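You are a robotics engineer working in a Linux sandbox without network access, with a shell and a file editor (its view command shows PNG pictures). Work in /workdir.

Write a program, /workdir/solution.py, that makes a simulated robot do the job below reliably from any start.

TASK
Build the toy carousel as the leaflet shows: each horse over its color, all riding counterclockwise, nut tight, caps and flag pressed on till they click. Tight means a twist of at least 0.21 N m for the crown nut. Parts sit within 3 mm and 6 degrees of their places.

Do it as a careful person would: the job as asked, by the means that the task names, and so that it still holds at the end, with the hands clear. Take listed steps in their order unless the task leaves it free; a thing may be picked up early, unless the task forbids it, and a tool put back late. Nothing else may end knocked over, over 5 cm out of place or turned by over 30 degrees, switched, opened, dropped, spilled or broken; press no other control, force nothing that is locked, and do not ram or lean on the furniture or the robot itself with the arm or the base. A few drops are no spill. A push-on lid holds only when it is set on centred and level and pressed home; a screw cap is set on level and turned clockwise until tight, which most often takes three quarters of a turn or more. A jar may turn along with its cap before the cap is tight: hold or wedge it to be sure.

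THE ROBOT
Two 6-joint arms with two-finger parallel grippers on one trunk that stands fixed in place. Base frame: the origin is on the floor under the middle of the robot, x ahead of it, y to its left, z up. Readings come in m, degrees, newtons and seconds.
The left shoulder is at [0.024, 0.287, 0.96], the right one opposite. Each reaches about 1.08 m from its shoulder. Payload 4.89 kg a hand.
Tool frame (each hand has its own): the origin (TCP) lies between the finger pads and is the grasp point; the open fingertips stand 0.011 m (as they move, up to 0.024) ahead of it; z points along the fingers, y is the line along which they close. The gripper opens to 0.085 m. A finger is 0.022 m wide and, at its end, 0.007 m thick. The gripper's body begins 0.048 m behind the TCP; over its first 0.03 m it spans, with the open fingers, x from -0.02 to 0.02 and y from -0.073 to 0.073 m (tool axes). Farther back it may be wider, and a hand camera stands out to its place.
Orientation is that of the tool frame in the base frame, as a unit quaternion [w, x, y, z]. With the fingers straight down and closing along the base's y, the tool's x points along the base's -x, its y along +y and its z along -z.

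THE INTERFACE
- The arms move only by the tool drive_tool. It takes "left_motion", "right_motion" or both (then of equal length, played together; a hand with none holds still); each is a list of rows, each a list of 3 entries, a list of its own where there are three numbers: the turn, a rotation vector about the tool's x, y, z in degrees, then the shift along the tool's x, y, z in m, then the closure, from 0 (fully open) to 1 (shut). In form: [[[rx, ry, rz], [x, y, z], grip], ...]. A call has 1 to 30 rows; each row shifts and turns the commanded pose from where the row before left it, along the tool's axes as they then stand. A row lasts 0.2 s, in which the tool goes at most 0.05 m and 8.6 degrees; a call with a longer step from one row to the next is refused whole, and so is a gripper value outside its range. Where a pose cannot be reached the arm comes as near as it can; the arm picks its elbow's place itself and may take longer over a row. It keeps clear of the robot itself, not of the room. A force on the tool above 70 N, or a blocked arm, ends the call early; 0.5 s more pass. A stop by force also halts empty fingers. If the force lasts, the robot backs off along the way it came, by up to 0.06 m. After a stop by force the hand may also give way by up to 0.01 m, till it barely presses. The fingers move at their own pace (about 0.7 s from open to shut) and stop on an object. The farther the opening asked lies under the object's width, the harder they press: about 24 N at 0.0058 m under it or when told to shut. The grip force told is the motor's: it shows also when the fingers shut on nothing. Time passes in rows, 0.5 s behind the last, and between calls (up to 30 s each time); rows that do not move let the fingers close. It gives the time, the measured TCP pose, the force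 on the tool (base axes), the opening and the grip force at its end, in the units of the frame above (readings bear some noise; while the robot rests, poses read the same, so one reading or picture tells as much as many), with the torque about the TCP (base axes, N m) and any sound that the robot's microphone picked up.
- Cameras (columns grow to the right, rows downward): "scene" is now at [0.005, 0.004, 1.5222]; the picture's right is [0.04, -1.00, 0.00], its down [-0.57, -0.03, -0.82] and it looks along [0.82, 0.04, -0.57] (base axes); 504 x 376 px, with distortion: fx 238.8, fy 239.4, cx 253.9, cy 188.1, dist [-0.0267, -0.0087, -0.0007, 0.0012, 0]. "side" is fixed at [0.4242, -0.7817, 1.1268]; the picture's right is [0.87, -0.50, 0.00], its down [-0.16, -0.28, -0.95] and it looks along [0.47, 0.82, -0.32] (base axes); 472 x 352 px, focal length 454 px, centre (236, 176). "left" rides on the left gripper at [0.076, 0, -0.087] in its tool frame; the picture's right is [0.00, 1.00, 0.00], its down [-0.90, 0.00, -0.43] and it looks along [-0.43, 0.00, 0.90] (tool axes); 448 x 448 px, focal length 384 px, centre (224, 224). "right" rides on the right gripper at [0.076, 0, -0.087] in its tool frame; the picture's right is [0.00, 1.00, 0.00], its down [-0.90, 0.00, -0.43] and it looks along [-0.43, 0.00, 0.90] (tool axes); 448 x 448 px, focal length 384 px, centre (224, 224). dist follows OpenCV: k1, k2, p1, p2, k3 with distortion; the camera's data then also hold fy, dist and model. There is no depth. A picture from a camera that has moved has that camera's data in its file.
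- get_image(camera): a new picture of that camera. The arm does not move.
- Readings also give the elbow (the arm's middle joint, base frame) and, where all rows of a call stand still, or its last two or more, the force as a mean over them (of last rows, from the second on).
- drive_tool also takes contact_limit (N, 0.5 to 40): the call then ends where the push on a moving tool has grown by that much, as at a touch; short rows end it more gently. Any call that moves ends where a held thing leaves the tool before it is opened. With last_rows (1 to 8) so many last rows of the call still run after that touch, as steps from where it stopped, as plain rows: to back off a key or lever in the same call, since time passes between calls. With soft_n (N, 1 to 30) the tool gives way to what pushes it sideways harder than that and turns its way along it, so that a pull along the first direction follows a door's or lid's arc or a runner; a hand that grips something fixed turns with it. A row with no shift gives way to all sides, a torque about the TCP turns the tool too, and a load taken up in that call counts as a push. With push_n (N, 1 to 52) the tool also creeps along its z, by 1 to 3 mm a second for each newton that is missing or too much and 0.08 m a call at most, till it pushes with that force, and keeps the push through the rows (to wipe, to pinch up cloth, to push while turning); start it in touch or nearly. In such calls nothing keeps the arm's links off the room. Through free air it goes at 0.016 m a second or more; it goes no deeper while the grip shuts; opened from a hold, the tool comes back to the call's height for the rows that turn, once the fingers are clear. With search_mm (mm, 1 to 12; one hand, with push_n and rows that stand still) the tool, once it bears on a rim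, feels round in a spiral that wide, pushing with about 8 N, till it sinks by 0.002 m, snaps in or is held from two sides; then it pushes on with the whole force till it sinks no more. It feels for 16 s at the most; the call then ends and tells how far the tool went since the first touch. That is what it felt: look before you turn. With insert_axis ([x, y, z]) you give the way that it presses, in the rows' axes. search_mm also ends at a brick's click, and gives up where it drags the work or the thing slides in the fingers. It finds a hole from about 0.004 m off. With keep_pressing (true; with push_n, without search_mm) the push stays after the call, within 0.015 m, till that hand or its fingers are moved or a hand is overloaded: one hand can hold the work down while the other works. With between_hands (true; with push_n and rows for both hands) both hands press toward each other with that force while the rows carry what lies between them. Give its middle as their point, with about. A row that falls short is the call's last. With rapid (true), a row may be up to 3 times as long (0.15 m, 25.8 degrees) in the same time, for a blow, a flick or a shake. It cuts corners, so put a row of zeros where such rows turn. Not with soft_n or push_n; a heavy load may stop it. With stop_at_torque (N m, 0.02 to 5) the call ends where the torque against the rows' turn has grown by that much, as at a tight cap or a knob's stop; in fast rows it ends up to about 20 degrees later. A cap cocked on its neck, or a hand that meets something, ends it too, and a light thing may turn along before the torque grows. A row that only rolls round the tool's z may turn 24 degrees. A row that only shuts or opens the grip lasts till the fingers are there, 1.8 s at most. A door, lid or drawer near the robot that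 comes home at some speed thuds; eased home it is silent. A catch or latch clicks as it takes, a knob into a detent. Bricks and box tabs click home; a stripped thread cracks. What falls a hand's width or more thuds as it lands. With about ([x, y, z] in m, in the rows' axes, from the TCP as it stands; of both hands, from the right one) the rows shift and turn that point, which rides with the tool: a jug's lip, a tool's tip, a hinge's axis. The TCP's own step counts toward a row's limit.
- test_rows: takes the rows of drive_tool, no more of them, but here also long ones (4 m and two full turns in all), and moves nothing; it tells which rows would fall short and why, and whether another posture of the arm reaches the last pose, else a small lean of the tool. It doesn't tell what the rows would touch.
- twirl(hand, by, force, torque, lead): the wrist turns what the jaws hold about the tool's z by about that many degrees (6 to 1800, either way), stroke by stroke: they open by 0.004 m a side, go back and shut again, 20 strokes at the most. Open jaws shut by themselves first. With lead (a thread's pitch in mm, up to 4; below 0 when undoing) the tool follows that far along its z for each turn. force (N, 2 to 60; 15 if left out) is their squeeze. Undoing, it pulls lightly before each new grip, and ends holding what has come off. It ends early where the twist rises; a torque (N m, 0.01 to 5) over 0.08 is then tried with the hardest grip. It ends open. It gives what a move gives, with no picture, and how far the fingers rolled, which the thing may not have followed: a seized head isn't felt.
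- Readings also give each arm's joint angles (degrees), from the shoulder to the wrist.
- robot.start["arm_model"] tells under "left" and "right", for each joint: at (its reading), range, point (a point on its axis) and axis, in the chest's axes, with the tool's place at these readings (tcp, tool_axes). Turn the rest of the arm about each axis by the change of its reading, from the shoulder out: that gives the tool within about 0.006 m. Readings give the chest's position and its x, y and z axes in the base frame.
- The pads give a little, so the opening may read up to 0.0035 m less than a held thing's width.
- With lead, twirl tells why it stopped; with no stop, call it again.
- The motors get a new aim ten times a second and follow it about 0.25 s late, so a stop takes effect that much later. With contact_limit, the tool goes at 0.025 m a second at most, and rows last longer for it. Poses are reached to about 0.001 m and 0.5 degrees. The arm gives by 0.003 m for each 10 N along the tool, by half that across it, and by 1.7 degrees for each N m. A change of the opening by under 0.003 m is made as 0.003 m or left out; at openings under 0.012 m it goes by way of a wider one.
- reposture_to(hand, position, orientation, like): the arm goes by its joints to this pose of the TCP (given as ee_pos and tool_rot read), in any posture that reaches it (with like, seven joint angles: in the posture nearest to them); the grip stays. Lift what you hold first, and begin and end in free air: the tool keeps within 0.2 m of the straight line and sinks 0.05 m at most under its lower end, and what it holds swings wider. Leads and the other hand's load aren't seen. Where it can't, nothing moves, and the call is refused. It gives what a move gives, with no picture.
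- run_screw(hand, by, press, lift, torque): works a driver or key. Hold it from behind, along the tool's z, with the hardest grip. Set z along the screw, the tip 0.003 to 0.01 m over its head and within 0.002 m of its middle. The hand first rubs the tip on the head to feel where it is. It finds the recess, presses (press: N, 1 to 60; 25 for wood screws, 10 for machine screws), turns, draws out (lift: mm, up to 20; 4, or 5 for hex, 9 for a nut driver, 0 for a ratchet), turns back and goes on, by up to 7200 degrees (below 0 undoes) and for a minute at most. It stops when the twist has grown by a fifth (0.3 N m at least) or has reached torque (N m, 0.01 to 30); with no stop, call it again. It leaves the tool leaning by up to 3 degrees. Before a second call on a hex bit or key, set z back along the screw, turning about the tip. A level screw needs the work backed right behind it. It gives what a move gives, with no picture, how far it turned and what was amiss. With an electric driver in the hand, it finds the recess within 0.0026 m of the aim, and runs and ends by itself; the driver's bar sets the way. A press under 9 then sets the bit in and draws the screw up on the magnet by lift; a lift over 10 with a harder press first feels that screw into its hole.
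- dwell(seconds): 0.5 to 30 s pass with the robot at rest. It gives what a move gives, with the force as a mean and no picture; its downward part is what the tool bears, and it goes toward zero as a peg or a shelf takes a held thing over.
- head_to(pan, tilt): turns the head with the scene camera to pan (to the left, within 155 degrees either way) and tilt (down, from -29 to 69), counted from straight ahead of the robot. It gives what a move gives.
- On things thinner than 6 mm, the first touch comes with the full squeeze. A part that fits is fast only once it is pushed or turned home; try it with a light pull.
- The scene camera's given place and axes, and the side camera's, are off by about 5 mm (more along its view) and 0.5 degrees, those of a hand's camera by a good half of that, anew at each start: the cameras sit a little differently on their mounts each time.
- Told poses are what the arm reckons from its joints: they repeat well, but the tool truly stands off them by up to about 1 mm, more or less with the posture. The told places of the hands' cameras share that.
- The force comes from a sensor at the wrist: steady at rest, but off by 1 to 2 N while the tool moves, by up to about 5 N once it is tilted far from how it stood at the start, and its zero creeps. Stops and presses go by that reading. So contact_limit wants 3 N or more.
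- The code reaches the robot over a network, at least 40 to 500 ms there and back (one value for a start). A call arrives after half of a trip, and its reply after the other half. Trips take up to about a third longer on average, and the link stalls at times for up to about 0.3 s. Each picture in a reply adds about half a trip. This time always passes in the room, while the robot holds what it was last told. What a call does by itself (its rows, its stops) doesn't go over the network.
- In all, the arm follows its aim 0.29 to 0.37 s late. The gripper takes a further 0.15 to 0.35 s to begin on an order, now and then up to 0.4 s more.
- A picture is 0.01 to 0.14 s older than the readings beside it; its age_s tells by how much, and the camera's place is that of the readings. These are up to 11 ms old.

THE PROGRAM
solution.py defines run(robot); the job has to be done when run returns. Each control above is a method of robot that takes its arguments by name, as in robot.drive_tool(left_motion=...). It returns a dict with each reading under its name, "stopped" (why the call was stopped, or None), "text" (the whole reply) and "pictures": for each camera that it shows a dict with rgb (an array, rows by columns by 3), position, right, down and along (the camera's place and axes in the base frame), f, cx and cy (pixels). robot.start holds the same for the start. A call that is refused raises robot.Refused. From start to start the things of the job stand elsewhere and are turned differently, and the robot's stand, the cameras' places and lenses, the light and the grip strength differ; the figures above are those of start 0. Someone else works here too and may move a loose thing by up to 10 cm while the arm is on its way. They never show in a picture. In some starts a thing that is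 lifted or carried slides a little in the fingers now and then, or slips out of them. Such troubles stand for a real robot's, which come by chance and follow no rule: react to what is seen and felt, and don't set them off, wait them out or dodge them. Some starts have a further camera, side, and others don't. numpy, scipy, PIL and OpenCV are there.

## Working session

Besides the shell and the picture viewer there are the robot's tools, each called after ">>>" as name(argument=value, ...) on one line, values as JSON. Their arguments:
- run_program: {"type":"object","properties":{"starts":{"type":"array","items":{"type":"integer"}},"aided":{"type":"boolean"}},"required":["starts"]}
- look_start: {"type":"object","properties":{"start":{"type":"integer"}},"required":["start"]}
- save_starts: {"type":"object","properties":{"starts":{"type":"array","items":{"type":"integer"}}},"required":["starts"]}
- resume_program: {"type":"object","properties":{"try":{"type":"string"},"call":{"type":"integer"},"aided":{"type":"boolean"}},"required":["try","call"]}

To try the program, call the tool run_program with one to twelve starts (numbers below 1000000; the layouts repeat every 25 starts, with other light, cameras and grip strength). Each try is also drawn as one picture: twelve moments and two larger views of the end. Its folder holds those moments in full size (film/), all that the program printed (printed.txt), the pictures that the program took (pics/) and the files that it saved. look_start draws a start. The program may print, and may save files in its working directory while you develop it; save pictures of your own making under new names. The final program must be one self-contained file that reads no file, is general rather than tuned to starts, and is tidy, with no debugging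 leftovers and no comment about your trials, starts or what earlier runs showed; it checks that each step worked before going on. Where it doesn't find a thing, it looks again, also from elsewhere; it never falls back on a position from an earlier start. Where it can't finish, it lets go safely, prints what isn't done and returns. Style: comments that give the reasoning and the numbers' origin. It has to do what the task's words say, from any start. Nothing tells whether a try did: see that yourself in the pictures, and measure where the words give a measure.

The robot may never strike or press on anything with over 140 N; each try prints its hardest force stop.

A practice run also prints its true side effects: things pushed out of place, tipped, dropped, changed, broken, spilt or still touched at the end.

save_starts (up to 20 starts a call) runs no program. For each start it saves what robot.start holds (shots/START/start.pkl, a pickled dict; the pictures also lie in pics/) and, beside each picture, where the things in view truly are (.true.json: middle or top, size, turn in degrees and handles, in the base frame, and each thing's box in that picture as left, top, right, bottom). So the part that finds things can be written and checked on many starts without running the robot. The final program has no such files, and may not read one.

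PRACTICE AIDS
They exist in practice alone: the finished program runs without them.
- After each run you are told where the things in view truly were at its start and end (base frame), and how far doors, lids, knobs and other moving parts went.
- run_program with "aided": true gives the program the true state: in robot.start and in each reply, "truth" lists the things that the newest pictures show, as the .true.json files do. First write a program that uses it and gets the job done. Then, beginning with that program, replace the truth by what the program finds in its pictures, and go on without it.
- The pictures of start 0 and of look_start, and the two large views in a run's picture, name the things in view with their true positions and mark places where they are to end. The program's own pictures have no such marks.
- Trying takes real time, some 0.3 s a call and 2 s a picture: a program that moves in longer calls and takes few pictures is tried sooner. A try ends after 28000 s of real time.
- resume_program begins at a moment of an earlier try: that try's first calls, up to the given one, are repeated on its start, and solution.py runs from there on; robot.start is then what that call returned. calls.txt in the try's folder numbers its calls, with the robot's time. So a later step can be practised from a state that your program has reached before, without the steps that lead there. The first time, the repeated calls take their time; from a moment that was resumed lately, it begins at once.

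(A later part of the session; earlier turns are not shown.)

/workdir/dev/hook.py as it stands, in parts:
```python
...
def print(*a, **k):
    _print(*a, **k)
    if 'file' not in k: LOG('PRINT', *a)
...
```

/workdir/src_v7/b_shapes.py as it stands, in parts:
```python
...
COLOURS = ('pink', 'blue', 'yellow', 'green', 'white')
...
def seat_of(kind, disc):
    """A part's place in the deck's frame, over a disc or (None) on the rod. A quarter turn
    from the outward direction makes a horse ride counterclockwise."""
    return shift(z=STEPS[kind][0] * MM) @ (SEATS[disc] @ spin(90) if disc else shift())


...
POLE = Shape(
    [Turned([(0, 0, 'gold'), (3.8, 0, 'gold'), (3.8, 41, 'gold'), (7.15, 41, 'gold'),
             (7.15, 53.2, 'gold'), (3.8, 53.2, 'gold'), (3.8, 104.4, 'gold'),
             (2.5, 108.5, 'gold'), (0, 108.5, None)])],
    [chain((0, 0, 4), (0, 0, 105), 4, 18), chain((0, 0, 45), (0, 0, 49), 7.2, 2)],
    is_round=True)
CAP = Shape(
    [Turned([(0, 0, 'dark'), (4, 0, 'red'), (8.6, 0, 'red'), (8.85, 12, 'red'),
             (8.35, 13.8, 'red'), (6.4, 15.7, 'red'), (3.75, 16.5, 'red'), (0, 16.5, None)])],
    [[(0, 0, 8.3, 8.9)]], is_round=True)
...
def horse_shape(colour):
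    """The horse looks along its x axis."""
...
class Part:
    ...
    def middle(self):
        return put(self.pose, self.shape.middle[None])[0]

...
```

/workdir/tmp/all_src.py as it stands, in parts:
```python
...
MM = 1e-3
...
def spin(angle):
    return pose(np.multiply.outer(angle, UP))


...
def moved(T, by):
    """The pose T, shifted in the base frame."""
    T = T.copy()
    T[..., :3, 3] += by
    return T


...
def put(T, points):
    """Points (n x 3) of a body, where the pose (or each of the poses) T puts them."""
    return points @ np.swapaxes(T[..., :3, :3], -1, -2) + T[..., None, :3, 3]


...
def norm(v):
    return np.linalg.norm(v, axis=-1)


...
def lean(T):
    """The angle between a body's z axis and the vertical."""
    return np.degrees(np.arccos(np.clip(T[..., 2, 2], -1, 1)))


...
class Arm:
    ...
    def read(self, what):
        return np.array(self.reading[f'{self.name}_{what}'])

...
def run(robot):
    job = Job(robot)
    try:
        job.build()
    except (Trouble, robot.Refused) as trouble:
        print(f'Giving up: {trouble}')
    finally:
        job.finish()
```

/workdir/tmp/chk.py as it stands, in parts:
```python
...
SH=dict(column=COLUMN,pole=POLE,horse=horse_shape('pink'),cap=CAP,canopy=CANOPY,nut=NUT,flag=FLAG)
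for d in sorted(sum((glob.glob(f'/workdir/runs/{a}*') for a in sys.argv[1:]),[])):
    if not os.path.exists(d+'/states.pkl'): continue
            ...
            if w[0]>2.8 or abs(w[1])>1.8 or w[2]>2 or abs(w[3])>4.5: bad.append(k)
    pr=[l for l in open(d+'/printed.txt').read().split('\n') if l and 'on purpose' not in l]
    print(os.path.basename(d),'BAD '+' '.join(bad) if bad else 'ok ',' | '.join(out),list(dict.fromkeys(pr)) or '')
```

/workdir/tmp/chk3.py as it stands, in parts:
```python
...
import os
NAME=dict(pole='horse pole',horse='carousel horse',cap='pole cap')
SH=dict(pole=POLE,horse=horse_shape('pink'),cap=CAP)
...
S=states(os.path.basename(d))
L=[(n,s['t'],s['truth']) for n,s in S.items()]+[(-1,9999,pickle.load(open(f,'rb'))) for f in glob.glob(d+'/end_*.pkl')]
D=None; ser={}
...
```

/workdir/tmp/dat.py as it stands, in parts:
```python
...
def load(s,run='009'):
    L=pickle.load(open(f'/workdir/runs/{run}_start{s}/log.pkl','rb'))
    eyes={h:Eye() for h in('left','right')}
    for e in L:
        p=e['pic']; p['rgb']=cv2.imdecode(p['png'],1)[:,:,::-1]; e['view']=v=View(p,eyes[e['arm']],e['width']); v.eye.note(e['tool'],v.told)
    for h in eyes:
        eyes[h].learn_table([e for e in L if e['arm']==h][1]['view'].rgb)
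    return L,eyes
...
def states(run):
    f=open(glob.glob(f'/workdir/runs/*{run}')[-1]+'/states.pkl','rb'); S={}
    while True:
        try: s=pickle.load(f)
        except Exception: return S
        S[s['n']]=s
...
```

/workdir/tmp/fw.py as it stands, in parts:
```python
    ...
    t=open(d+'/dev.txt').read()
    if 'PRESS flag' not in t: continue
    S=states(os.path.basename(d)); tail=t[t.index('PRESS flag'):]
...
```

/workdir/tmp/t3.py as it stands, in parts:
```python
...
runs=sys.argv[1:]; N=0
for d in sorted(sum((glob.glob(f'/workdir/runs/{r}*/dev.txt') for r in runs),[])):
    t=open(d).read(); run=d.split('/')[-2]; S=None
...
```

```bash
cd /workdir/tmp; ls ../runs | cut -c1-3 | sort | uniq -c | tr '\n' ' '; cat dat.py; sed -n 135,152p ../src/b_shapes.py; cat > lean.py <<'EOF'
"""python lean.py RUN... : per seat, tilt after horse, after cap, before canopy, at the end, and direction"""
from dat import *
import os,re
NAME=dict(pole='horse pole',horse='carousel horse',cap='pole cap')
SH=dict(pole=POLE,horse=horse_shape('pink'),cap=CAP)
rows=[]
for d in sorted(sum((glob.glob(f'/workdir/runs/{a}*') for a in sys.argv[1:]),[])):
    if not os.path.exists(d+'/states.pkl') or not os.path.exists(d+'/dev.txt'): continue
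    txt=open(d+'/dev.txt').read()
    if 'Giving up' in open(d+'/printed.txt').read() or 'PRESS flag' not in txt: continue
    S=states(os.path.basename(d))
    L=[(n,s['t'],s['truth']) for n,s in S.items()]+[(-1,9999,pickle.load(open(f,'rb'))) for f in glob.glob(d+'/end_*.pkl')]
    tcan=float(re.findall(r'([\d.]+) PLAN canopy',txt)[-1])
    D=None; ser={c:[] for c in COLOURS}
    for n,tt,t in L:
        if not t: continue
        for a in t:
            if 'deck' in a['name']: D=moved(spin(a['yaw']),np.r_[a['centre'][:2],0.74])
        if D is None: continue
        for k in NAME:
            for c in COLOURS:
                P=D@seat_of(k,c); m=put(P,SH[k].middle[None])[0]
                for a in t:
                    if a['name']==NAME[k] and norm(np.array(a['centre'])-m)<0.02:
                        e=P[:3,:3].T@(np.array(a['centre'])-m)/MM
                        ser[c].append((tt,k,e[:2],a['tilt']))
    for c in COLOURS:
        th=[float(x) for x in re.findall(r'([\d.]+) PLAN %s horse'%c,txt)]
        tc=[float(x) for x in re.findall(r'([\d.]+) PLAN cap %s'%c,txt)]
        sw=re.findall(r'([\d.]+) SET RIGHT %s horse'%c,txt)
        def at(lo,hi):
            v=[x for x in ser[c] if lo<x[0]<=hi]
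            return v[-1][3] if v else -1
        if not th or not tc: continue
        hs=[x for x in ser[c] if x[1]=='horse']; cs=[x for x in ser[c] if x[1]=='cap' and x[0]>tcan]
        r=(os.path.basename(d),c,at(th[-1]+30,tc[-1]+20),at(tc[-1]+35,tcan+15),at(tcan+60,1e5),len(sw),hs[-1][2] if hs else None,cs[-1][2] if cs else None)
        rows.append(r)
pickle.dump(rows,open('lean.pkl','wb'))
np.set_printoptions(precision=1,suppress=True)
for r in rows:
    if r[4]>=2 or r[5]: print(*r)
from collections import Counter
print(sorted(Counter((r[5]>0,r[2],r[3],r[4]) for r in rows).items()))
EOF
OMP_NUM_THREADS=1 python lean.py 030 027 02[0-4]
```

```text
      1 004       1 005       1 006       1 007       1 008      12 009       1 010       1 011       2 012       2 013       3 014       1 015       6 016       6 017       6 018       1 019      10 020       1 021       6 022       1 023      12 024      12 025      10 026      12 027       1 028       1 029      12 030 import pickle,sys,types,glob,time
sys.path.insert(0,'/workdir/tmp'); import lay
import numpy as np,cv2
SRC=sorted(glob.glob('/workdir/src/[a-y]_*.py'))
open('/workdir/tmp/all_src.py','w').write(''.join(open(f).read() for f in SRC))
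exec(compile(open('/workdir/tmp/all_src.py').read(),'/workdir/tmp/all_src.py','exec'))
np.set_printoptions(precision=2,suppress=True,linewidth=170)
def load(s,run='009'):
    L=pickle.load(open(f'/workdir/runs/{run}_start{s}/log.pkl','rb'))
    eyes={h:Eye() for h in('left','right')}
    for e in L:
        p=e['pic']; p['rgb']=cv2.imdecode(p['png'],1)[:,:,::-1]; e['view']=v=View(p,eyes[e['arm']],e['width']); v.eye.note(e['tool'],v.told)
    for h in eyes:
        eyes[h].learn_table([e for e in L if e['arm']==h][1]['view'].rgb)
    return L,eyes
def montage(ims,cols,out='/workdir/tmp/a.png',scale=1,rot=True):
    ims=[np.clip(i,0,255).astype(np.uint8) for i in ims]; ims=[np.dstack([i]*3) if i.ndim==2 else i for i in ims]
    ims=[cv2.resize(i[::-1,::-1,::-1] if rot else i[:,:,::-1],None,fx=scale,fy=scale,interpolation=cv2.INTER_AREA if scale<1 else cv2.INTER_CUBIC) for i in ims]
    while len(ims)%cols: ims.append(np.zeros_like(ims[0]))
    cv2.imwrite(out,np.vstack([np.hstack(ims[i:i+cols]) for i in range(0,len(ims),cols)]))
RGB=dict(table=(150,190,150),white=(255,255,255),wood=(190,140,80),yellow=(255,230,0),red=(220,0,0),pink=(255,120,200),blue=(0,60,255),green=(0,130,0),dark=(40,40,40))
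def labelled(v):
    return v.odds@np.array([RGB[c] for c in PALETTE],float)+(1-v.odds.sum(-1))[...,None]*(0,255,255)
def drawn(v,shape,T,others=(),size=400,pad=14):
    o=Outline(v,shape,T,list(others),2.5); c=v.project(put(T,shape.corners)); lo,hi=np.maximum(c.min(0),0)-pad,np.minimum(c.max(0),447)+pad; m=(lo+hi)/2; k=size/(hi-lo).max()
    A=np.array([[k,0,size/2-k*m[0]],[0,k,size/2-k*m[1]]]); im=cv2.warpAffine(v.rgb,A,(size,size),flags=cv2.INTER_CUBIC).clip(0,255).astype(np.uint8)
    for p,f,w in zip(o.expected,o.found,o.clear):
        p=(p*k+A[:,2]); f=f*k+A[:,2]; good=w>0.5 and norm(p-f)<1.5*k
        cv2.circle(im,tuple((p*16).astype(int)),20,(0,255,255) if good else (255,0,255),-1,cv2.LINE_AA,4)
    return im
def states(run):
    f=open(glob.glob(f'/workdir/runs/*{run}')[-1]+'/states.pkl','rb'); S={}
    while True:
        try: s=pickle.load(f)
        except Exception: return S
        S[s['n']]=s
def restore(s):
    """-> world, lookout, arm, view as they were before that look"""
    r=lay.robot(0); w=Planner(r); lo=Lookout(r,w); arm=w.arms[s['arm']=='right']; arm.eye.__dict__.update(s['eye']); w.table=s['table']
    for p,d in zip(w.parts,s['parts']):
        p.__dict__.update(d); p.on=None if d['on'] is None else w.parts[d['on']]
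    if s['load'] is not None: arm.load=w.parts[s['load']]; arm.grasp=s['grasp']
    p=dict(s['pic']); p['rgb']=cv2.imdecode(p['png'],1)[:,:,::-1]; v=View(p,arm.eye,s['width']); arm.aim=v.tool; lo.snap=lambda arm:v
    return w,lo,arm,v
SEATS = {c: spin(72 * k - 90) @ shift(72 * MM) for k, c in enumerate(COLOURS)}
RACK_HOLES = [shift(48 * MM * k, 0, 5 * MM) for k in range(-2, 3)]
DECK_TOP = 30 * MM
ROD_OUTLINE = [(3.75, 189, 'gold'), (2.9, 189, 'gold'), (2.9, 204, 'gold'), (2.1, 206, 'gold'),
               (0, 206, None)]

# The leaflet's steps in their order. For each kind of part: the height of its seat, how far
# above the seat it first meets its pin or hole, and how far above it stops when it is only
# set on (caps and flag are then pressed home, the nut is screwed down).
STEPS = {
    'column': (30, 176, 0),
    'pole': (10, 20, 0),
    'horse': (44, 54.5, 0),
    'cap': (109, 9.5, 2),
    'canopy': (124, 71, 0),
    'nut': (179.4, 26.6, 7.5),
    'flag': (196.3, 9.7, 2),
}
020_start50 yellow 0 0 0 1 [-0.1 -0. ] [1.2 0.6]
020_start53 green 1 0 0 1 [0.4 0.9] [ 0.8 -0.5]
020_start54 yellow 3 0 0 1 [-0.1 -0.7] [1.  0.2]
020_start55 yellow 0 1 2 0 [ 1.  -0.2] None
020_start56 yellow 2 0 2 0 [2.7 0.9] None
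021_start57 blue 2 0 0 1 [ 0.1 -0.3] [0.5 0.7]
021_start57 green 0 0 0 1 [-0.7  0.5] None
022_start62 pink 0 3 3 1 [3.  0.1] [4.5 1.1]
022_start62 yellow 0 0 0 1 [0.7 0.6] [1.2 0.6]
022_start63 pink 0 0 3 0 [2.8 0.8] [4.2 0.6]
022_start63 blue 0 0 3 0 [ 2.1 -0.1] [ 4.6 -0.9]
022_start63 yellow 1 0 0 1 [-0.1 -0.1] [ 0.4 -0.1]
022_start63 white 0 0 2 0 [1.5 1.5] [2.9 1. ]
024_start65 pink 2 0 0 1 [-0.1 -0.8] [0.2 0.2]
024_start70 white 2 0 0 1 [0.5 0. ] None
024_start72 pink 0 0 0 1 [-0.5 -0.2] [0.  0.8]
024_start72 blue 0 0 0 1 [0.9 0.2] [1.4 0.2]
024_start72 white 2 0 0 1 [-0.6 -0.2] None
024_start73 blue 1 0 0 1 [ 0. -0.] None
024_start73 yellow 0 0 0 1 [-0.5 -0.5] [ 0.  -0.5]
024_start76 blue 0 0 1 1 [ 0.9 -0.6] [ 1.4 -0.6]
024_start76 yellow 0 0 0 1 [0.6 0.3] None
024_start76 green 0 0 0 1 [ 0.3 -0.2] [ 0.8 -0.2]
024_start76 white 0 0 0 1 [-0.5  0.3] [ 0.9 -0.1]
027_start100 yellow 0 0 2 0 [ 1.9 -1. ] [ 3.1 -1.8]
027_start100 green 0 2 3 0 [1.9 0.4] [ 3.2 -0.1]
027_start101 green 3 0 0 1 [0.  0.6] [-0.2 -0.1]
027_start104 pink 1 1 2 0 [ 3.4 -0. ] None
027_start106 white 1 1 2 0 [3.  0.5] [3.5 0.5]
027_start107 green 1 0 1 1 [ 1.4 -0.3] None
027_start108 pink 0 0 0 1 [ 0.1 -0.3] [ 1.6 -0.2]
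027_start99 pink 0 0 0 1 [ 0.5 -0. ] [ 1. -0.]
030_start110 white 1 1 2 0 [2.2 0.2] [ 3.7 -0. ]
030_start111 yellow 2 0 0 1 [-0.1 -0. ] [ 0.4 -0. ]
030_start111 green 0 0 0 1 [0.5 0.2] [1.  0.2]
030_start112 yellow 3 0 0 1 [-0.1 -0. ] None
030_start112 green 1 0 2 0 [3.3 0.7] [4.6 0.1]
030_start115 pink 0 0 0 1 [ 1.2 -0.8] [1.5 0.2]
030_start116 green 0 0 0 1 [-0.3 -0.8] [ 0.2 -0.8]
030_start117 pink 1 0 0 1 [ 0.2 -0.3] None
030_start117 white 2 0 3 0 [2.6 0.1] [ 4.1 -0.3]
030_start118 white 3 2 2 0 [ 1.7 -0.5] [ 3.6 -0.1]
030_start119 yellow 2 0 0 1 [-0.6 -1. ] [-0.   0.4]
030_start120 green 0 0 0 1 [ 0.1 -0.7] [ 0.6 -0.7]
[((False, 0, 0, 0), 154), ((False, 0, 0, 1), 4), ((False, 0, 0, 2), 2), ((False, 0, 0, 3), 2), ((False, 0, 1, 0), 5), ((False, 0, 1, 1), 1), ((False, 0, 1, 2), 1), ((False, 0, 2, 3), 1), ((False, 0, 3, -1), 1), ((False, 1, 0, 0), 6), ((False, 1, 0, 1), 1), ((False, 1, 0, 2), 1), ((False, 1, 1, 1), 2), ((False, 1, 1, 2), 3), ((False, 2, 0, 0), 3), ((False, 2, 0, 1), 1), ((False, 2, 0, 2), 1), ((False, 2, 0, 3), 1), ((False, 2, 1, 1), 1), ((False, 3, 0, 0), 2), ((False, 3, 2, 2), 1), ((True, 0, 0, 0), 15), ((True, 0, 0, 1), 1), ((True, 0, 3, 3), 1), ((True, 1, 0, 0), 4), ((True, 1, 0, 1), 1), ((True, 2, 0, 0), 6), ((True, 3, 0, 0), 3)]
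```

```bash
cd /workdir/tmp; cat > lean2.py <<'EOF'
import pickle,numpy as np
R=pickle.load(open('lean.pkl','rb'))
for sw in (0,1):
    r=[x for x in R if (x[5]>0)==sw and x[4]==0 and x[6] is not None and x[7] is not None]
    h=np.array([x[6] for x in r]); c=np.array([x[7] for x in r])
    print(sw,len(r),'horse',h.mean(0).round(2),h.std(0).round(2),'cap',c.mean(0).round(2),c.std(0).round(2),'h-c',(h-c).mean(0).round(2),(h-c).std(0).round(2))
r=[x for x in R if x[4]>=1 and x[6] is not None and x[7] is not None]
for x in r: print(x[0],x[1],x[2:6],x[6].round(1),x[7].round(1))
EOF
python lean2.py; cd ..; grep -n "def turning" -A32 src/e_plan.py; grep -h "horse s" runs/030_*/dev.txt | grep -o "horse s[01]\.[6-9][0-9] h[0-9.]* n[0-9]* d\[[^]]*\] l[0-9.]* E\[[^]]*\] t[0-9]" | sed 's/.* l\([0-9.]*\) E.* t\([0-9]\)/\2 \1/' | sort | uniq -c | awk '{printf "%s:%s x%s  ", $2,$3,$1}'
```

```text
0 134 horse [ 0.04 -0.04] [0.68 0.59] cap [ 0.57 -0.15] [0.59 0.44] h-c [-0.52  0.11] [0.42 0.56]
1 21 horse [ 0.09 -0.18] [0.47 0.52] cap [0.69 0.03] [0.52 0.43] h-c [-0.6  -0.21] [0.39 0.64]
020_start50 white (0, 0, 1, 0) [-0.3  0.2] [ 0.9 -1.1]
020_start58 blue (0, 1, 1, 0) [0.8 0.3] [ 1.7 -0.6]
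022_start62 pink (0, 3, 3, 1) [3.  0.1] [4.5 1.1]
022_start63 pink (0, 0, 3, 0) [2.8 0.8] [4.2 0.6]
022_start63 blue (0, 0, 3, 0) [ 2.1 -0.1] [ 4.6 -0.9]
022_start63 white (0, 0, 2, 0) [1.5 1.5] [2.9 1. ]
024_start71 white (2, 0, 1, 0) [ 0.4 -0.4] [1.2 0.5]
024_start76 blue (0, 0, 1, 1) [ 0.9 -0.6] [ 1.4 -0.6]
027_start100 yellow (0, 0, 2, 0) [ 1.9 -1. ] [ 3.1 -1.8]
027_start100 green (0, 2, 3, 0) [1.9 0.4] [ 3.2 -0.1]
027_start101 blue (0, 0, 1, 0) [ 0.2 -1. ] [ 0.5 -0. ]
027_start106 white (1, 1, 2, 0) [3.  0.5] [3.5 0.5]
030_start110 white (1, 1, 2, 0) [2.2 0.2] [ 3.7 -0. ]
030_start112 green (1, 0, 2, 0) [3.3 0.7] [4.6 0.1]
030_start117 white (2, 0, 3, 0) [2.6 0.1] [ 4.1 -0.3]
030_start118 white (3, 2, 2, 0) [ 1.7 -0.5] [ 3.6 -0.1]
201:    def turning(self, part, to):
202-        """The way to turn a part on its pin to the pose to, if the hand is free all along."""
203-        move = self.carry(part, part.pose, to, 0)
204-        if move is None:
205-            return None
206-        way = np.array(move.arm.line(to, start=part.pose)) @ inv(move.grasp)
207-        cost = self.rate(move.arm, way, (move.width + RELEASE,),
208-                         self.posts(part, *self.pole_at(to)), margin=0)
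209-        return move if np.isfinite(cost).all() else None
210-
211-    def can_take(self, part):
212-        return self.carry(part, part.pose, part.pose, 0) is not None
213-
214-    def over_rod(self, deck_pose, height):
215-        """Upright tool poses on the rod's axis, with the tips that far over the table."""
216-        return tool_at(deck_pose[:3, 3] + (height + fingertip(27 * MM)) * UP, HEADINGS)
217-
218-    def is_near(self, deck_pose, elbow):
219-        """Whether an arm stands upright over the rod with its elbow still bent by that much."""
220-        poses = self.over_rod(deck_pose, ROD_END.height - 10 * MM)
221-        return any((arm.reaches(joints) & (joints[:, 2] > elbow)).any()
222-                   for arm in self.arms for joints in [arm.joints(poses)])
223-
224-    def is_table(self, point):
225-        return self.bare[norm(self.cells - point[:2]) < 0.02].any()
226-
227-    def spots(self, part, reserved=()):
228-        """Some places on the table for a part that are free, also of the reserved posts; those
229-        that both arms reach well come first."""
230-        room = part.shape.radius + 0.02
231-        cells = self.cells[cv2.distanceTransform(np.uint8(self.bare), cv2.DIST_L2, 5) > room * 100]
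232-        for x, y, _, radius in [*self.posts(part), *reserved]:
233-            cells = cells[norm(cells - (x, y)) > radius + room + 0.01]
0:0.0 x48  0:0.1 x17  0:0.2 x40  0:0.3 x44  0:0.4 x28  0:0.5 x15  0:0.6 x12  0:0.7 x8  0:0.8 x4  0:0.9 x4  0:1.0 x2  0:2.5 x1  0:2.9 x1  1:0.2 x3  1:0.3 x2  1:0.4 x3  1:0.5 x3  1:0.6 x3  1:0.8 x1  1:0.9 x3  1:1.0 x3  1:1.1 x3  1:1.2 x2  1:1.3 x2  1:1.5 x1  1:1.7 x1  1:1.9 x1  2:1.2 x2  2:1.3 x1  2:1.4 x1  2:1.5 x1  2:1.8 x1  2:1.9 x1  2:2.0 x2  2:2.1 x1  2:2.2 x2  2:2.3 x2  2:2.4 x1  2:2.5 x1  2:2.6 x1  2:2.7 x1  3:0.5 x1  3:2.3 x1  3:3.0 x1  3:3.1 x2  9:90.0 x1  
```

```bash
cd /workdir; ./f.sh 030_start121 '1,$p' 220 | awk '$1>250' | grep -v "down[0-9]" | head -70; sed -n 95,200p src/e_plan.py
```

```text
 252.0 picked w7.9
 255.9 look#34 r c118 0.3s deck s1.00 h0.95 n239 d[ 0.2 -0.8 -0.2] l0.0 E[ 0.3 -1.6 -1.2] y-0
 257.5 look#35 r c120 0.3s deck s1.00 h0.94 n240 d[0.2 0.2 0.1] l0.0 E[ 0.5 -1.4 -1.1] y-0
 268.9 look#36 r c126 0.3s pole@blue s0.88 h1.00 n106 d[ 0. -0.3 -0.2] l0.2 E[ 0.4 -1.5 -1. ]
 268.9 PLAN pole white right cost 2.0 tilt 23/22 0.3s
 274.6 look#37 r c130 0.2s pole s0.98 h1.00 n115 d[-0.4 -1.9 -0. ] l0.9 E[ 0.5 -0.8 -1. ]
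 280.1 picked w7.9
 283.5 | 134 drive_tool heard: thud / stopped in row 12 (right hand): the held thing left the tool; the commanded pose is now the measured one
 283.5 PRINT Trouble: the pole slipped out of the fingers
 287.4 FIND pole@white
 298.2 look#38 l c140 0.4s cap s1.00 h1.00 n15 d[-4.6 -1.7 2.2] l0.0 E[321.8 -63.2 1.2]
 300.9 look#39 l c142 0.3s deck s1.00 h0.97 n321 d[-0.4 -0.7 -0.3] l0.0 E[-0.3 -2.1 0.8] y-0
 304.3 look#40 l c144 0.2s deck s1.00 h0.13 n33 d[-0.4 -0.2 0.1] l0.0 E[-0.7 -2.2 0.8] y-1
 322.4 look#44 l c152 0.1s 
 326.2 look#45 l c154 0.3s deck s1.00 h0.98 n303 d[0.3 1. 0.2] l0.0 E[-0.4 -1.2 1.1] y-0
 337.5 look#46 r c158 0.4s deck s1.00 h0.58 n141 d[ 0.8 0.3 -2.2] l0.0 E[ 0.4 -0.9 -1.2] y-0
 340.8 look#47 r c160 0.2s 
 344.1 look#48 r c162 0.1s 
 347.9 look#49 r c164 0.4s deck s1.00 h0.40 n138 d[-0.4 -0.5 0.1] l0.0 E[ 0. -1.5 -1.1] y-0
 347.9 PLAN pole white right cost 2.0 tilt 23/22 0.3s
 354.9 look#50 r c167 0.2s pole s0.95 h1.00 n115 d[-0.5 -2. -0. ] l0.9 E[-0.2 -1. -1. ]
 360.7 picked w7.9
 366.4 look#51 r c172 0.2s deck s0.99 h0.40 n114 d[ 0.7 0. -0.1] l0.0 E[ 0.7 -1.5 -1.2] y-0
 379.4 look#52 r c179 0.4s pole@white s1.00 h1.00 n116 d[-0.2 -0.1 -0.1] l1.0 E[ 1.1 -1.5 -1. ]
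 379.4 PLAN none pole 6s
 379.4 PRINT Trouble: no way was found to bring a pole to its place
 379.4 FIND pole@white
 409.2 look#53 l c183 0.2s deck s0.99 h0.98 n304 d[-1.2 -0.5 2. ] l0.0 E[-0.2 -1.9 0.8] y-0
 412.2 look#54 l c185 0.2s deck s1.00 h0.12 n30 d[-0.5 -0.1 0. ] l0.0 E[-0.7 -2. 0.8] y-1
 429.8 look#58 l c193 0.1s 
 433.3 look#59 l c195 0.3s deck s1.00 h0.97 n289 d[0.3 0.7 0.2] l0.0 E[-0.4 -1.3 1. ] y-0
 444.6 look#60 r c199 0.3s deck s1.00 h0.60 n141 d[ 0.6 0.3 -2.2] l0.0 E[ 0.1 -1. -1.2] y-0
 447.7 look#61 r c201 0.2s 
 451.0 look#62 r c203 0.1s 
 454.7 look#63 r c205 0.3s deck s1.00 h0.41 n136 d[-0.2 -0.4 0.1] l0.0 E[-0.1 -1.4 -1. ] y-0
 454.7 PLAN none pole 6s
 454.7 PRINT Trouble: no way was found to bring a pole to its place
 454.7 FIND pole@white
 482.1 look#64 l c208 0.3s deck s1.00 h0.96 n301 d[-0.3 -0.5 1.8] l0.0 E[-0.4 -1.9 0.7] y-0
 485.4 look#65 l c210 0.2s deck s1.00 h0.13 n34 d[-0.4 -0.3 0.1] l0.0 E[-0.8 -2.2 0.8] y-1
 487.8 look#66 l c212 0.1s 
 491.4 look#67 l c214 0.3s deck s1.00 h0.97 n288 d[0.4 0.9 0.2] l0.0 E[-0.4 -1.3 1. ] y-0
 501.2 look#68 r c217 0.4s deck s1.00 h0.61 n138 d[ 1. 0.4 -2.2] l0.0 E[ 0.5 -0.9 -1.1] y-0
 504.4 look#69 r c219 0.2s 
 507.7 look#70 r c221 0.1s 
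 511.4 look#71 r c223 0.3s deck s1.00 h0.42 n136 d[-0.5 -0.4 0.1] l0.0 E[ 0. -1.3 -1. ] y-0
 511.4 PLAN none pole 6s
 511.4 PRINT Trouble: no way was found to bring a pole to its place
 540.8 look#72 l c226 0.3s deck s0.99 h0.96 n302 d[-0.1 -0.7 1.8] l0.0 E[-0.1 -2. 0.8] y-0
 543.9 look#73 l c228 0.3s deck s1.00 h0.14 n35 d[-0.8 -0.1 -0. ] l0.0 E[-0.9 -2.2 0.8] y-1
 546.1 look#74 l c230 0.1s 
 548.8 look#75 l c232 0.3s deck s1.00 h0.98 n288 d[0.6 0.7 0.3] l0.0 E[-0.3 -1.5 1.1] y-0
 556.6 look#76 r c235 0.3s deck s0.99 h0.60 n137 d[ 0.5 0.2 -2.3] l0.0 E[ 0.1 -1.2 -1.2] y-0
 559.8 look#77 r c237 0.2s 
 562.2 look#78 r c239 0.1s 
 564.9 look#79 r c241 0.3s deck s1.00 h0.42 n138 d[-0.3 -0.4 0.2] l0.0 E[-0.1 -1.6 -1. ] y-0
 564.9 FIND pole@white
 572.6 look#80 l c244 0.2s deck s1.00 h0.96 n303 d[-0.3 -0.5 1.9] l0.0 E[-0.5 -2.1 0.8] y-0
 575.7 look#81 l c246 0.2s deck s1.00 h0.12 n33 d[-0.5 -0. 0. ] l0.0 E[-0.9 -2.1 0.8] y-0
 592.4 look#85 l c254 0.1s 
 596.1 look#86 l c256 0.3s deck s0.99 h0.98 n289 d[0.3 0.7 0.4] l0.0 E[-0.6 -1.4 1.3] y-0
 606.0 look#87 r c259 0.4s deck s0.99 h0.60 n137 d[ 0.8 0.4 -2.4] l0.0 E[ 0.1 -1. -1.2] y-0
 609.2 look#88 r c261 0.2s 
 612.4 look#89 r c263 0.1s 
 616.2 look#90 r c265 0.4s deck s1.00 h0.41 n137 d[-0.1 -0.4 0.2] l0.0 E[ 0. -1.4 -1. ] y-0
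 616.2 PLAN none pole 6s
 616.2 PRINT Trouble: no way was found to bring a pole to its place
 616.2 FIND pole@white
 644.3 look#91 l c268 0.3s deck s1.00 h0.96 n300 d[-0.2 -0.5 1.8] l0.0 E[-0.1 -2. 0.8] y-0
 647.4 look#92 l c270 0.3s deck s1.00 h0.12 n32 d[-0.5 -0.1 -0. ] l0.0 E[-0.7 -2. 0.8] y-0
        self.bare = np.zeros(self.cells.shape[:2], bool)    # cells that showed the table's top

    def kind(self, kind):
        return [part for part in self.parts if part.kind == kind]

    def relocate(self, part, T):
        """A part takes along what it carries."""
        for rider in self.parts:
            if rider.on is part:
                rider.pose = T @ inv(part.pose) @ rider.pose
        part.pose = T

    def set_on(self, part):
        """A part's pose on the carousel: at its seat, or short of it if it is not yet fast."""
        short = 0 if part.fast else STEPS[part.kind][2] * MM
        return self.deck.pose @ seat_of(part.kind, part.disc) @ shift(z=short)

    def pole_at(self, T):
        """The mounted pole that a part at T is on, in a list; it passes between the fingers."""
        return [pole for pole in self.kind('pole')
                if pole.on is self.deck and norm(pole.pose[:2, 3] - T[:2, 3]) < 0.01]

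    def posts(self, *without):
        without = [*without, *(arm.load for arm in self.arms)]
        return np.vstack([np.zeros((0, 4)), *self.caution] + [
            p.posts() for p in self.parts
            if p.pose is not None and p not in without and (p.on is None or p.on not in without)])

    def gaps(self, arm, joints, balls, posts):
        """The least gap to things and to the table, for each posture."""
        T, links = arm.posture(joints)
        centres = np.concatenate([put(T, balls[:, :3]), links], -2)
        radii = np.r_[balls[:, 3], np.full(links.shape[-2], 0.07)]
        return clearance(centres, radii, posts), (centres[..., 2] - radii).min(-1) - self.table

    def rate(self, arm, T, openings, posts, rise=0.0, margin=1.5 * MM):
        """The cost of tool poses: inf where the arm can't stand there or rise from there."""
        joints, above = arm.joints(T), arm.joints(moved(T, rise * UP))
        tilt = 180 - lean(T)
        # The other arm waits beyond 0.45 m on its own side, and a wall may be near.
        wrist = -arm.side * (T[:, 1, 3] - arm.hand * T[:, 1, 2])
        fine = (arm.reaches(joints) & arm.reaches(above) & (tilt < STEEPEST + 1.5 - margin / MM)
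                & (abs(joints[:, 5] - above[:, 5]) < 90) & (wrist > -0.28) & (wrist < 0.72))
        cost = np.full(len(T), np.inf)
        if fine.any():
            balls = np.vstack([hand_balls(w) for w in openings])
            gap, floor = self.gaps(arm, joints[fine], balls, posts)
            elbow = np.minimum(joints[fine, 2], above[fine, 2] + 5)
            # A camera on the upper side of a leaning hand sees little past the held part.
            cost[fine] = np.where(
                (gap > margin) & (floor > margin - 0.3 * MM),
                (tilt[fine] / 35) ** 2 + 2 * np.maximum(T[fine, 2, 0], 0)
                + (np.maximum(32 - elbow, 0) / 14) ** 2 + (np.maximum(9 - gap / MM, 0) / 4) ** 2
                + (joints[fine, 5] / 200) ** 2 + np.maximum(-wrist[fine], 0) * 3, np.inf)
        return cost

    def best_pose(self, T, openings, posts, rise):
        """The arm and the one of the tool poses T that suit best; None if there are none."""
        cost = np.array([self.rate(arm, T, openings, posts, rise) for arm in self.arms])
        arm, index = np.unravel_index(cost.argmin(), cost.shape)
        return (self.arms[arm], T[index]) if np.isfinite(cost.min()) else None

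    def carry(self, part, start, to, rise):
        """The best way to take a part from the pose start to the pose to in one grasp.
        rise is how far above its new place it has to come in."""
        around, others = (self.posts(part, *self.pole_at(T)) for T in (start, to))
        if part.kind != 'flag':     # a finger that meets its pennant only rolls it over
            around = np.vstack([around, part.posts(start) - (0, 0, 0, 2 * MM * (lean(start) > 8)),
                                *(p.posts() for p in self.parts if p.on is part)])
        floors = np.maximum(put(np.array([start, to]), part.shape.corners)[..., 2].min(1),
                            self.table) + 1.5 * MM
        best = Move(np.inf, part)
        for width, line, holds, costs in grasps(part.kind, is_upright(start)):
            pads, taken = hand_balls(width)[:15], level_spins(part, start, line)
            # Only a round part may end turned about its bore in another way than it was.
            pairs = (zip(taken, taken) if has_heading(part, shift()) else
                     product(taken, level_spins(part, to, line)))
            for one, other in pairs:
                picks, places = start @ spin(one), to @ spin(other)
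                ends = np.array([picks[0], places[0]])[:, None, None] @ holds
                slant = abs(ends[:, 0, 0, 2, 1])
                # The pads keep off what the part rests on, so it may be let go up to 4 mm high.
                lows = (put(ends, pads[:, :3])[..., 2] - pads[:, 3]).min(-1)
                high = np.maximum(floors[1] - lows[1], 0)
                fine = ((lows[0] > floors[0]) & (high < 4 * MM) & (slant.max() < SLANT)
                        & (lean(ends).min(0) > 180 - STEEPEST))
                own = np.where(fine, costs + high / (3 * MM) + 10 * slant @ slant, np.inf)
                for i, j in enumerate(own.argmin(1)):
                    hold, stops = holds[i, j], moved(places, high[i, j] * UP)
                    for arm, room in product(self.arms, (ROOM, ROOM / 2)):
                        cost = own[i, j] + GOOD * (room < ROOM)
                        if cost >= best.cost:
                            continue
                        a = self.rate(arm, picks @ hold, (width + room,), around, 0.05)
                        if cost + a.min() >= best.cost:
                            continue
                        b = self.rate(arm, stops @ hold, (width, width + RELEASE), others, rise)
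                        if part.kind == 'cap':
                            # Seen along its horse, a pole's tip is hidden or hard to make out.
                            b += 3 * ((stops @ hold)[:, :3, 1] @ to[:3, 1]) ** 8
                        cost, turn = cost + a.min() + 1.5 * b.min(), spin(one[a.argmin()])
                        if cost < best.cost:
                            best = Move(cost, part, arm, inv(turn @ hold), width, width + room,
                                        stops[b.argmin()] @ inv(turn))
        return best if best.arm else None
```

```bash
cd /workdir; sed -n 233,421p src/e_plan.py
```

```text
            cells = cells[norm(cells - (x, y)) > radius + room + 0.01]
        cells, spots = cells[np.argsort(norm((cells - (0.66, 0)) * (1.5, 1)))], []
        while len(cells) and len(spots) < 5:
            spots.append(np.r_[cells[0], self.table])
            cells = cells[norm(cells - cells[0]) > 0.07]
        return spots

    def relay(self, part, to, rise):
        """A carry to a stop on the table, from which the part gets on: there it changes hands,
        or is taken anew. A fallen part is stood up; if need be it is first laid on its side,
        or let go so aslant that it topples there."""
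        T = part.pose
        if not (self.can_take(part) and self.carry(part, to, to, rise)):
            return None
        move = None if part.kind == 'pole' else self.stopover(part, stood_up(T), to, rise)
        if move or part.kind == 'canopy' or is_upright(T) and part.kind != 'pole':
            return move
        side = stood_up(T, T[2, :3] * (part.kind != 'horse', 1, 0) + (0, 1e-6, 0))
        move = self.stopover(part, side, to, rise)
        if move is None and not is_upright(T):
            move = self.aside(part, T @ pose(turn_of(inv(T) @ side) / 3))
        return move

    def stopover(self, part, rest, to, rise):
        """The best carry to a free spot where the part rests like that, at any heading."""
        best = None
        # Three stops should do; if it takes more, other spots are tried.
        for spot in self.spots(part)[part.stops // 3 % 4:]:
            for heading in range(0, 360, 30) if has_heading(part, rest) else [0]:
                stop, onward = set_down(part.shape, spin(heading) @ rest, spot), (to, rise)
                if not is_upright(stop) and part.kind != 'pole':
                    onward = set_down(part.shape, stood_up(stop), spot), 0.03
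                first = self.carry(part, part.pose, stop, 0.03)
                second = first and self.carry(part, stop, *onward)
                if second:
                    first.cost += second.cost + 4
                    first.is_relay, best = True, cheapest([best, first])
            if best and best.cost < GOOD + 10:
                break
        return best

    def direct(self, part, to, rise):
        """A carry straight to the carousel. A hold that turns a part over is shallow, so it
        is used there only for a pole, which can't be stood up elsewhere."""
        if is_upright(part.pose) or part.kind == 'pole':
            return self.carry(part, part.pose, to, rise)
        return None

    def in_the_way(self, part, T, margin):
        """The loose things that would be within margin of a part at T, the nearest first."""
        own = part.posts(T)
        gaps = {p: (norm(own[:, None, :2] - posts[:, :2]) - own[:, 3:] - posts[:, 3]).min()
                for p in self.parts if p is not part and p.on is None for posts in [p.posts()]}
        return sorted((p for p in gaps if gaps[p] < margin), key=gaps.get)

    def aside(self, part, rest, reserved=()):
        """The best carry to any free spot, where the part is let go like that."""
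        spots = self.spots(part, reserved)[:3] if self.can_take(part) else []
        move = cheapest(self.carry(part, part.pose, set_down(part.shape, T, spot), 0.03)
                        for spot in spots for T in turned(part, rest)[::3])
        if move:
            move.cost, move.is_relay = move.cost + 3 * GOOD, True
        return move

    def would_help(self, part, thing, T):
        """Whether the part could be taken if the thing were at T."""
        was = thing.pose
        self.relocate(thing, T)
        helps = self.can_take(part)
        self.relocate(thing, was)
        return helps

    def make_room(self, part):
        """A carry of something else that keeps the hands from a part: of a small thing to a
        free spot, or of the deck, with all that is on it, the least way that helps."""
        deck, blind = self.deck, []
        for thing in self.in_the_way(part, part.pose, 0.1):
            if thing.kind in STEPS and (move := self.aside(thing, thing.pose)):
                if self.would_help(part, thing, move.to):
                    return move
                blind.append(move)
        if not self.canopy.on and 0.1 < norm((part.middle() - deck.pose[:3, 3])[:2]) < 0.3:
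            for far, way in product((0.04, 0.08, 0.12), spin(HEADINGS[::3])[:, :3, 0]):
                T = moved(deck.pose, far * way)
                if (self.is_near(T, 17) and self.is_table(T[:3, 3] + 0.12 * way)
                        and not self.in_the_way(deck, T, 4 * MM) and self.would_help(part, deck, T)
                        and (move := self.carry(deck, deck.pose, T, 0.03))):
                    return move
        return blind[0] if blind else None

    def stroke(self, part):
        """A stroke of the shut fingers that pushes a part out to where it can be taken: the
        arm, and the tool's poses at both ends. None if there is none."""
        was, balls, posts = part.pose, balls_of(part, part.pose), self.posts(part)
        floor = max(put(was, part.shape.corners)[:, 2].min(), self.table)
        heart = np.r_[put(was, part.shape.heart[None])[0, :2], floor + 3 * MM]
        tips = np.concatenate([tool_at(heart, HEADINGS, tilt) for tilt in (0, 20, 35, 50, -20)])
        tips = tips @ shift(z=-fingertip(0))
        tips = moved(tips, abs(tips[:, 2, :1]) * 11 * MM * UP)      # half a fingertip's width
        for length in (0.04, 0.08):
            strokes = []
            for way in spin(HEADINGS[::2])[:, :3, 0]:
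                steps = np.linspace(0, length, 5)[:, None] * way
                gaps = clearance(balls[:, :3] + steps[:, None], balls[:, 3], posts)
                # The table has to go on well beyond, as the part may roll.
                if (gaps.min() < min(gaps[0], 3 * MM) - 1.5 * MM
                        or not self.is_table(heart + (length + 0.07) * way)):
                    continue
                back = way * ((balls[:, :3] - heart) @ way - balls[:, 3] - 15 * MM).min()
                for arm in self.arms:
                    cost = self.rate(arm, moved(tips, back), (0,), self.posts(), 0.05)
                    for step in steps[1:] + 8 * MM * way:
                        cost += self.rate(arm, moved(tips, back + step), (0,), posts, 0.05)
                    strokes.append((cost.min(), arm, moved(tips[cost.argmin()], back), way))
            for cost, arm, start, way in sorted(strokes, key=lambda stroke: stroke[0]):
                if np.isfinite(cost) and self.would_help(part, part, moved(was, length * way)):
                    return arm, start, moved(start, (length + 8 * MM) * way)
        return None

    def viewpoint(self, arm, target, distance, heading=0.0, tilt=0.0):
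        """A tool pose whose camera looks at target from about that far; None if there is
        none. The heading counts from the direction in which the arm reaches out."""
        T = tool_at(target, bearing(target - arm.base) + heading, tilt)
        farther = distance + np.array([0, 0.03, 0.06, 0.1, 0.14])[:, None]
        T = T @ pose(place=-CAMERA_PLACE - CAMERA_AXIS * farther)
        fine = np.isfinite(self.rate(arm, T, (WIDE_OPEN,), self.posts(), margin=15 * MM))
        return T[fine][0] if fine.any() else None

    def climb(self, arm, T, height):
        """Postures that raise the tool: straight up as far as the arm reaches, and from
        there by the shoulder alone, which swings it up and a little back."""
        count = int(np.ceil(height / 0.03))
        joints = arm.joints(moved(np.repeat(T[None], count + 1, 0),
                                  np.linspace(0, height, count + 1)[:, None] * UP))
        for i in range(1, count + 1):
            if not arm.reaches(joints[i]) or abs(joints[i] - joints[i - 1]).max() > 30:
                swing = np.degrees(height / count / (arm.upper + arm.fore))
                joints[i] = joints[i - 1] - swing * np.array([0, 1, 0, 1, 0, 0])
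        return joints

    def raised(self, arm, T, height):
        return arm.posture(self.climb(arm, T, height)[-1])[0]

    def route(self, arm, goal, opening):
        """Tool poses up, and from there across and down to goal, no higher than it takes to
        pass everything by 12 mm. What slips out of the fingers then doesn't fall far."""
        balls = [hand_balls(arm.opening), hand_balls(opening)]
        balls = np.vstack(balls + ([balls_of(arm.load, arm.grasp)] if arm.load else []))
        posts = np.vstack([self.posts()] + [p.posts() + (0, 0, 0, STRAYS) for p in self.parts
                                            if p.lost and p.pose is not None])
        if np.isnan(arm.joints(np.array([arm.aim, goal]))).any():
            raise Trouble('a pose is out of reach')
        heights = (0, 0.02, 0.045, 0.075, 0.11, 0.15, 0.2, 0.26, 0.32)
        ups, downs = ([(h, joints) for h in heights for joints in [self.climb(arm, T, h)]
                       if np.min(self.gaps(arm, joints[-1], balls, posts)) > 12 * MM]
                      for T in (arm.aim, goal))
        for _, up, down in sorted(((a + 1.1 * b, up, down[::-1]) for a, up in ups
                                   for b, down in downs), key=lambda way: way[0]):
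            across = arm.sweep(up[-1], down[0])
            way = np.linspace(up[-1], down[0], 3 * len(across) + 1)
            if np.min(self.gaps(arm, way, balls, posts)) > 12 * MM:
                # A row of rest at each corner keeps the lagging arm from cutting it.
                rising = arm.through([*up[1:], *up[1:][-1:]], arm.aim)
                return rising, arm.through([*across, *down[:-1][:1], *down[1:]],
                                           (rising or [arm.aim])[-1])
        raise Trouble('there is no free way')

    def go(self, arm, goal, opening=None):
        """Move an arm, with the other one out of the way."""
        for other in self.arms:
            if other is not arm:
                self.park(other)
        self.travel(arm, goal, arm.opening if opening is None else opening)

    def park(self, arm):
        """Beside the table's front corner, where the other arm doesn't come."""
        place = np.array([0.48, -0.52 * arm.side, 1.04])
        if norm(arm.aim[:3, 3] - place) > 0.02:
            self.travel(arm, tool_at(place), arm.opening)

    def travel(self, arm, goal, opening):
        rising, onward = self.route(arm, goal, opening)
        if opening != arm.opening:
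            # The fingers move only once they are clear of what they have let go.
            if rising:
                arm.play(rising, rest=0)
            arm.set_opening(opening)
            rising = []
        arm.play(rising + onward)
```

```bash
cd /workdir; grep -n "white horse" runs/030_start118/dev.txt | grep -o "^[0-9]*: *[0-9.]* *look#[0-9]* [lr]\|[*]*white horse s[^;]*" | paste - - | cut -c1-200; grep -h "look#" runs/0{24,27,30}_*/dev.txt | python3 -c "
import sys,re,collections,numpy as np
D=collections.defaultdict(list)
for l in sys.stdin:
    for m in re.finditer(r'(\*?)(\w+) horse s([\d.]+) h([\d.]+) n(\d+) d\[[^]]*\] l([\d.]+) E\[([^]]*)\] t(\d+)',l):
        e=np.array(m[7].split(),float)
        if abs(e).max()<6 and float(m[3])>0.55: D[m[1],m[2]].append([float(m[3]),float(m[5]),*e])
for k,v in sorted(D.items()):
    v=np.array(v); print(k,len(v),v.mean(0).round(2),v.std(0).round(2))
"; sed -n 1,414p src/d_sight.py | grep -n "^class \|^def \|    def "
```

```text
87: 475.8   look#50 r	white horse s0.98 h1.00 n199 d[-0.5 -0.4 -0.4] l0.0 E[-0.3 -0.7  0.2] t0 y-0
89: 489.0   look#51 r	*white horse s0.81 h1.00 n139 d[ 1.4 -0.   2.6] l0.5 E[-0.5  0.3  0.6] t3 y-0 
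93: 513.2   look#52 r	white horse s0.97 h1.00 n112 d[-1.5 -0.5  0. ] l2.3 E[ 0.2 -0.1 -0.7] t3 y-1
179: 857.8   look#79 l	white horse s0.54 h0.24 n44 d[-0.6 -0.2  0.4] l2.3 E[-0.7 -0.1 -0.1] t2 y0 
180: 861.8   look#80 l	white horse s0.99 h0.99 n72 d[ 1.   0.6 -0.3] l1.2 E[ 0.2  0.5 -0.4] t2 y-0 
('', 'blue') 133 [9.6000e-01 2.1261e+02 1.4000e-01 1.0000e-02 6.4000e-01] [6.000e-02 9.141e+01 5.400e-01 7.300e-01 8.000e-01]
('', 'green') 162 [ 9.3000e-01  1.7419e+02  2.7000e-01 -2.0000e-02  6.2000e-01] [ 0.08 66.76  0.61  0.76  0.8 ]
('', 'pink') 140 [9.6000e-01 1.9386e+02 7.0000e-02 4.0000e-02 6.7000e-01] [6.000e-02 8.312e+01 5.300e-01 6.500e-01 8.100e-01]
('', 'white') 143 [ 9.3000e-01  1.6426e+02  1.8000e-01 -1.6000e-01  4.4000e-01] [ 0.08 76.28  0.61  0.81  0.96]
('', 'yellow') 140 [ 9.7000e-01  1.8265e+02  1.5000e-01 -5.0000e-02  4.5000e-01] [3.000e-02 9.717e+01 5.800e-01 6.000e-01 8.400e-01]
('*', 'blue') 55 [ 9.4000e-01  2.5242e+02  1.9000e-01 -8.0000e-02  3.1000e-01] [5.000e-02 8.546e+01 5.400e-01 6.500e-01 1.010e+00]
('*', 'green') 72 [ 9.3000e-01  1.6471e+02  4.7000e-01  1.5000e-01 -1.0000e-02] [ 0.09 61.7   1.23  1.44  1.38]
('*', 'pink') 40 [ 9.6000e-01  2.2038e+02  3.0000e-02 -3.0000e-02  3.7000e-01] [2.000e-02 9.347e+01 4.900e-01 4.700e-01 7.400e-01]
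('*', 'white') 60 [ 8.2000e-01  1.7405e+02  1.8000e-01 -7.0000e-02  2.1000e-01] [ 0.08 76.43  0.47  0.67  1.37]
('*', 'yellow') 46 [9.1000e-01 2.3226e+02 2.8000e-01 5.0000e-02 1.3000e-01] [7.0000e-02 1.0227e+02 6.5000e-01 4.2000e-01 8.3000e-01]
26:def shows_as(colours):
33:def nudged(T, step, pivot):
38:def freedom(turn, place, axes=np.eye(3)):
43:def solve(misses, x, scale, weight):
54:class Eye:
58:    def __init__(self):
62:    def note(self, tool, camera):
68:    def learn_table(self, rgb):
78:class View:
81:    def __init__(self, picture, eye, opening):
91:    def camera(self):
95:    def tool(self):
99:    def odds(self):
112:    def project(self, points, camera=None):
117:    def rays(self, pixels):
121:    def on_level(self, pixels, height):
126:    def inside(self, pixels, margin=0):
129:    def sample(self, image, pixels):
135:    def trace(self, pixels, bodies):
139:    def shows(self, part):
146:class Outline:
150:    def __init__(self, view, shape, T, others, reach):
174:    def measure(self, sides, own, reach):
202:    def misses(self, T, camera=None):
206:    def weights(self):
210:    def support(self, T):
218:class Fit:
221:    def __init__(self, views, shape, T, others, free, reach=10, pivot=None):
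222:        def misses(x):
242:def set_down(shape, T, place):
249:def has_heading(part, T):
254:def slack(part, T, place=4.0, height=0.0):
264:def stray_blobs(view, part, others, level):
283:class Patch:
287:    def __init__(self, view, part, others, point, leeway):
306:    def match(self, T):
316:def turned(part, rest):
321:def attitudes(part):
329:def distinct(part, scored, count):
338:def guesses(view, part, others, blob, level, ways, count):
352:def tumbled(views, part, others, point):
355:    def matches(T):
358:    def crossing(T, scores, rays, eyes):
380:def search(views, part, others, level, rests, height=0.0):
396:def calibrate(eye, views, T):
400:    def error(x):
403:    def deck(x):
406:    def misses(x):
```

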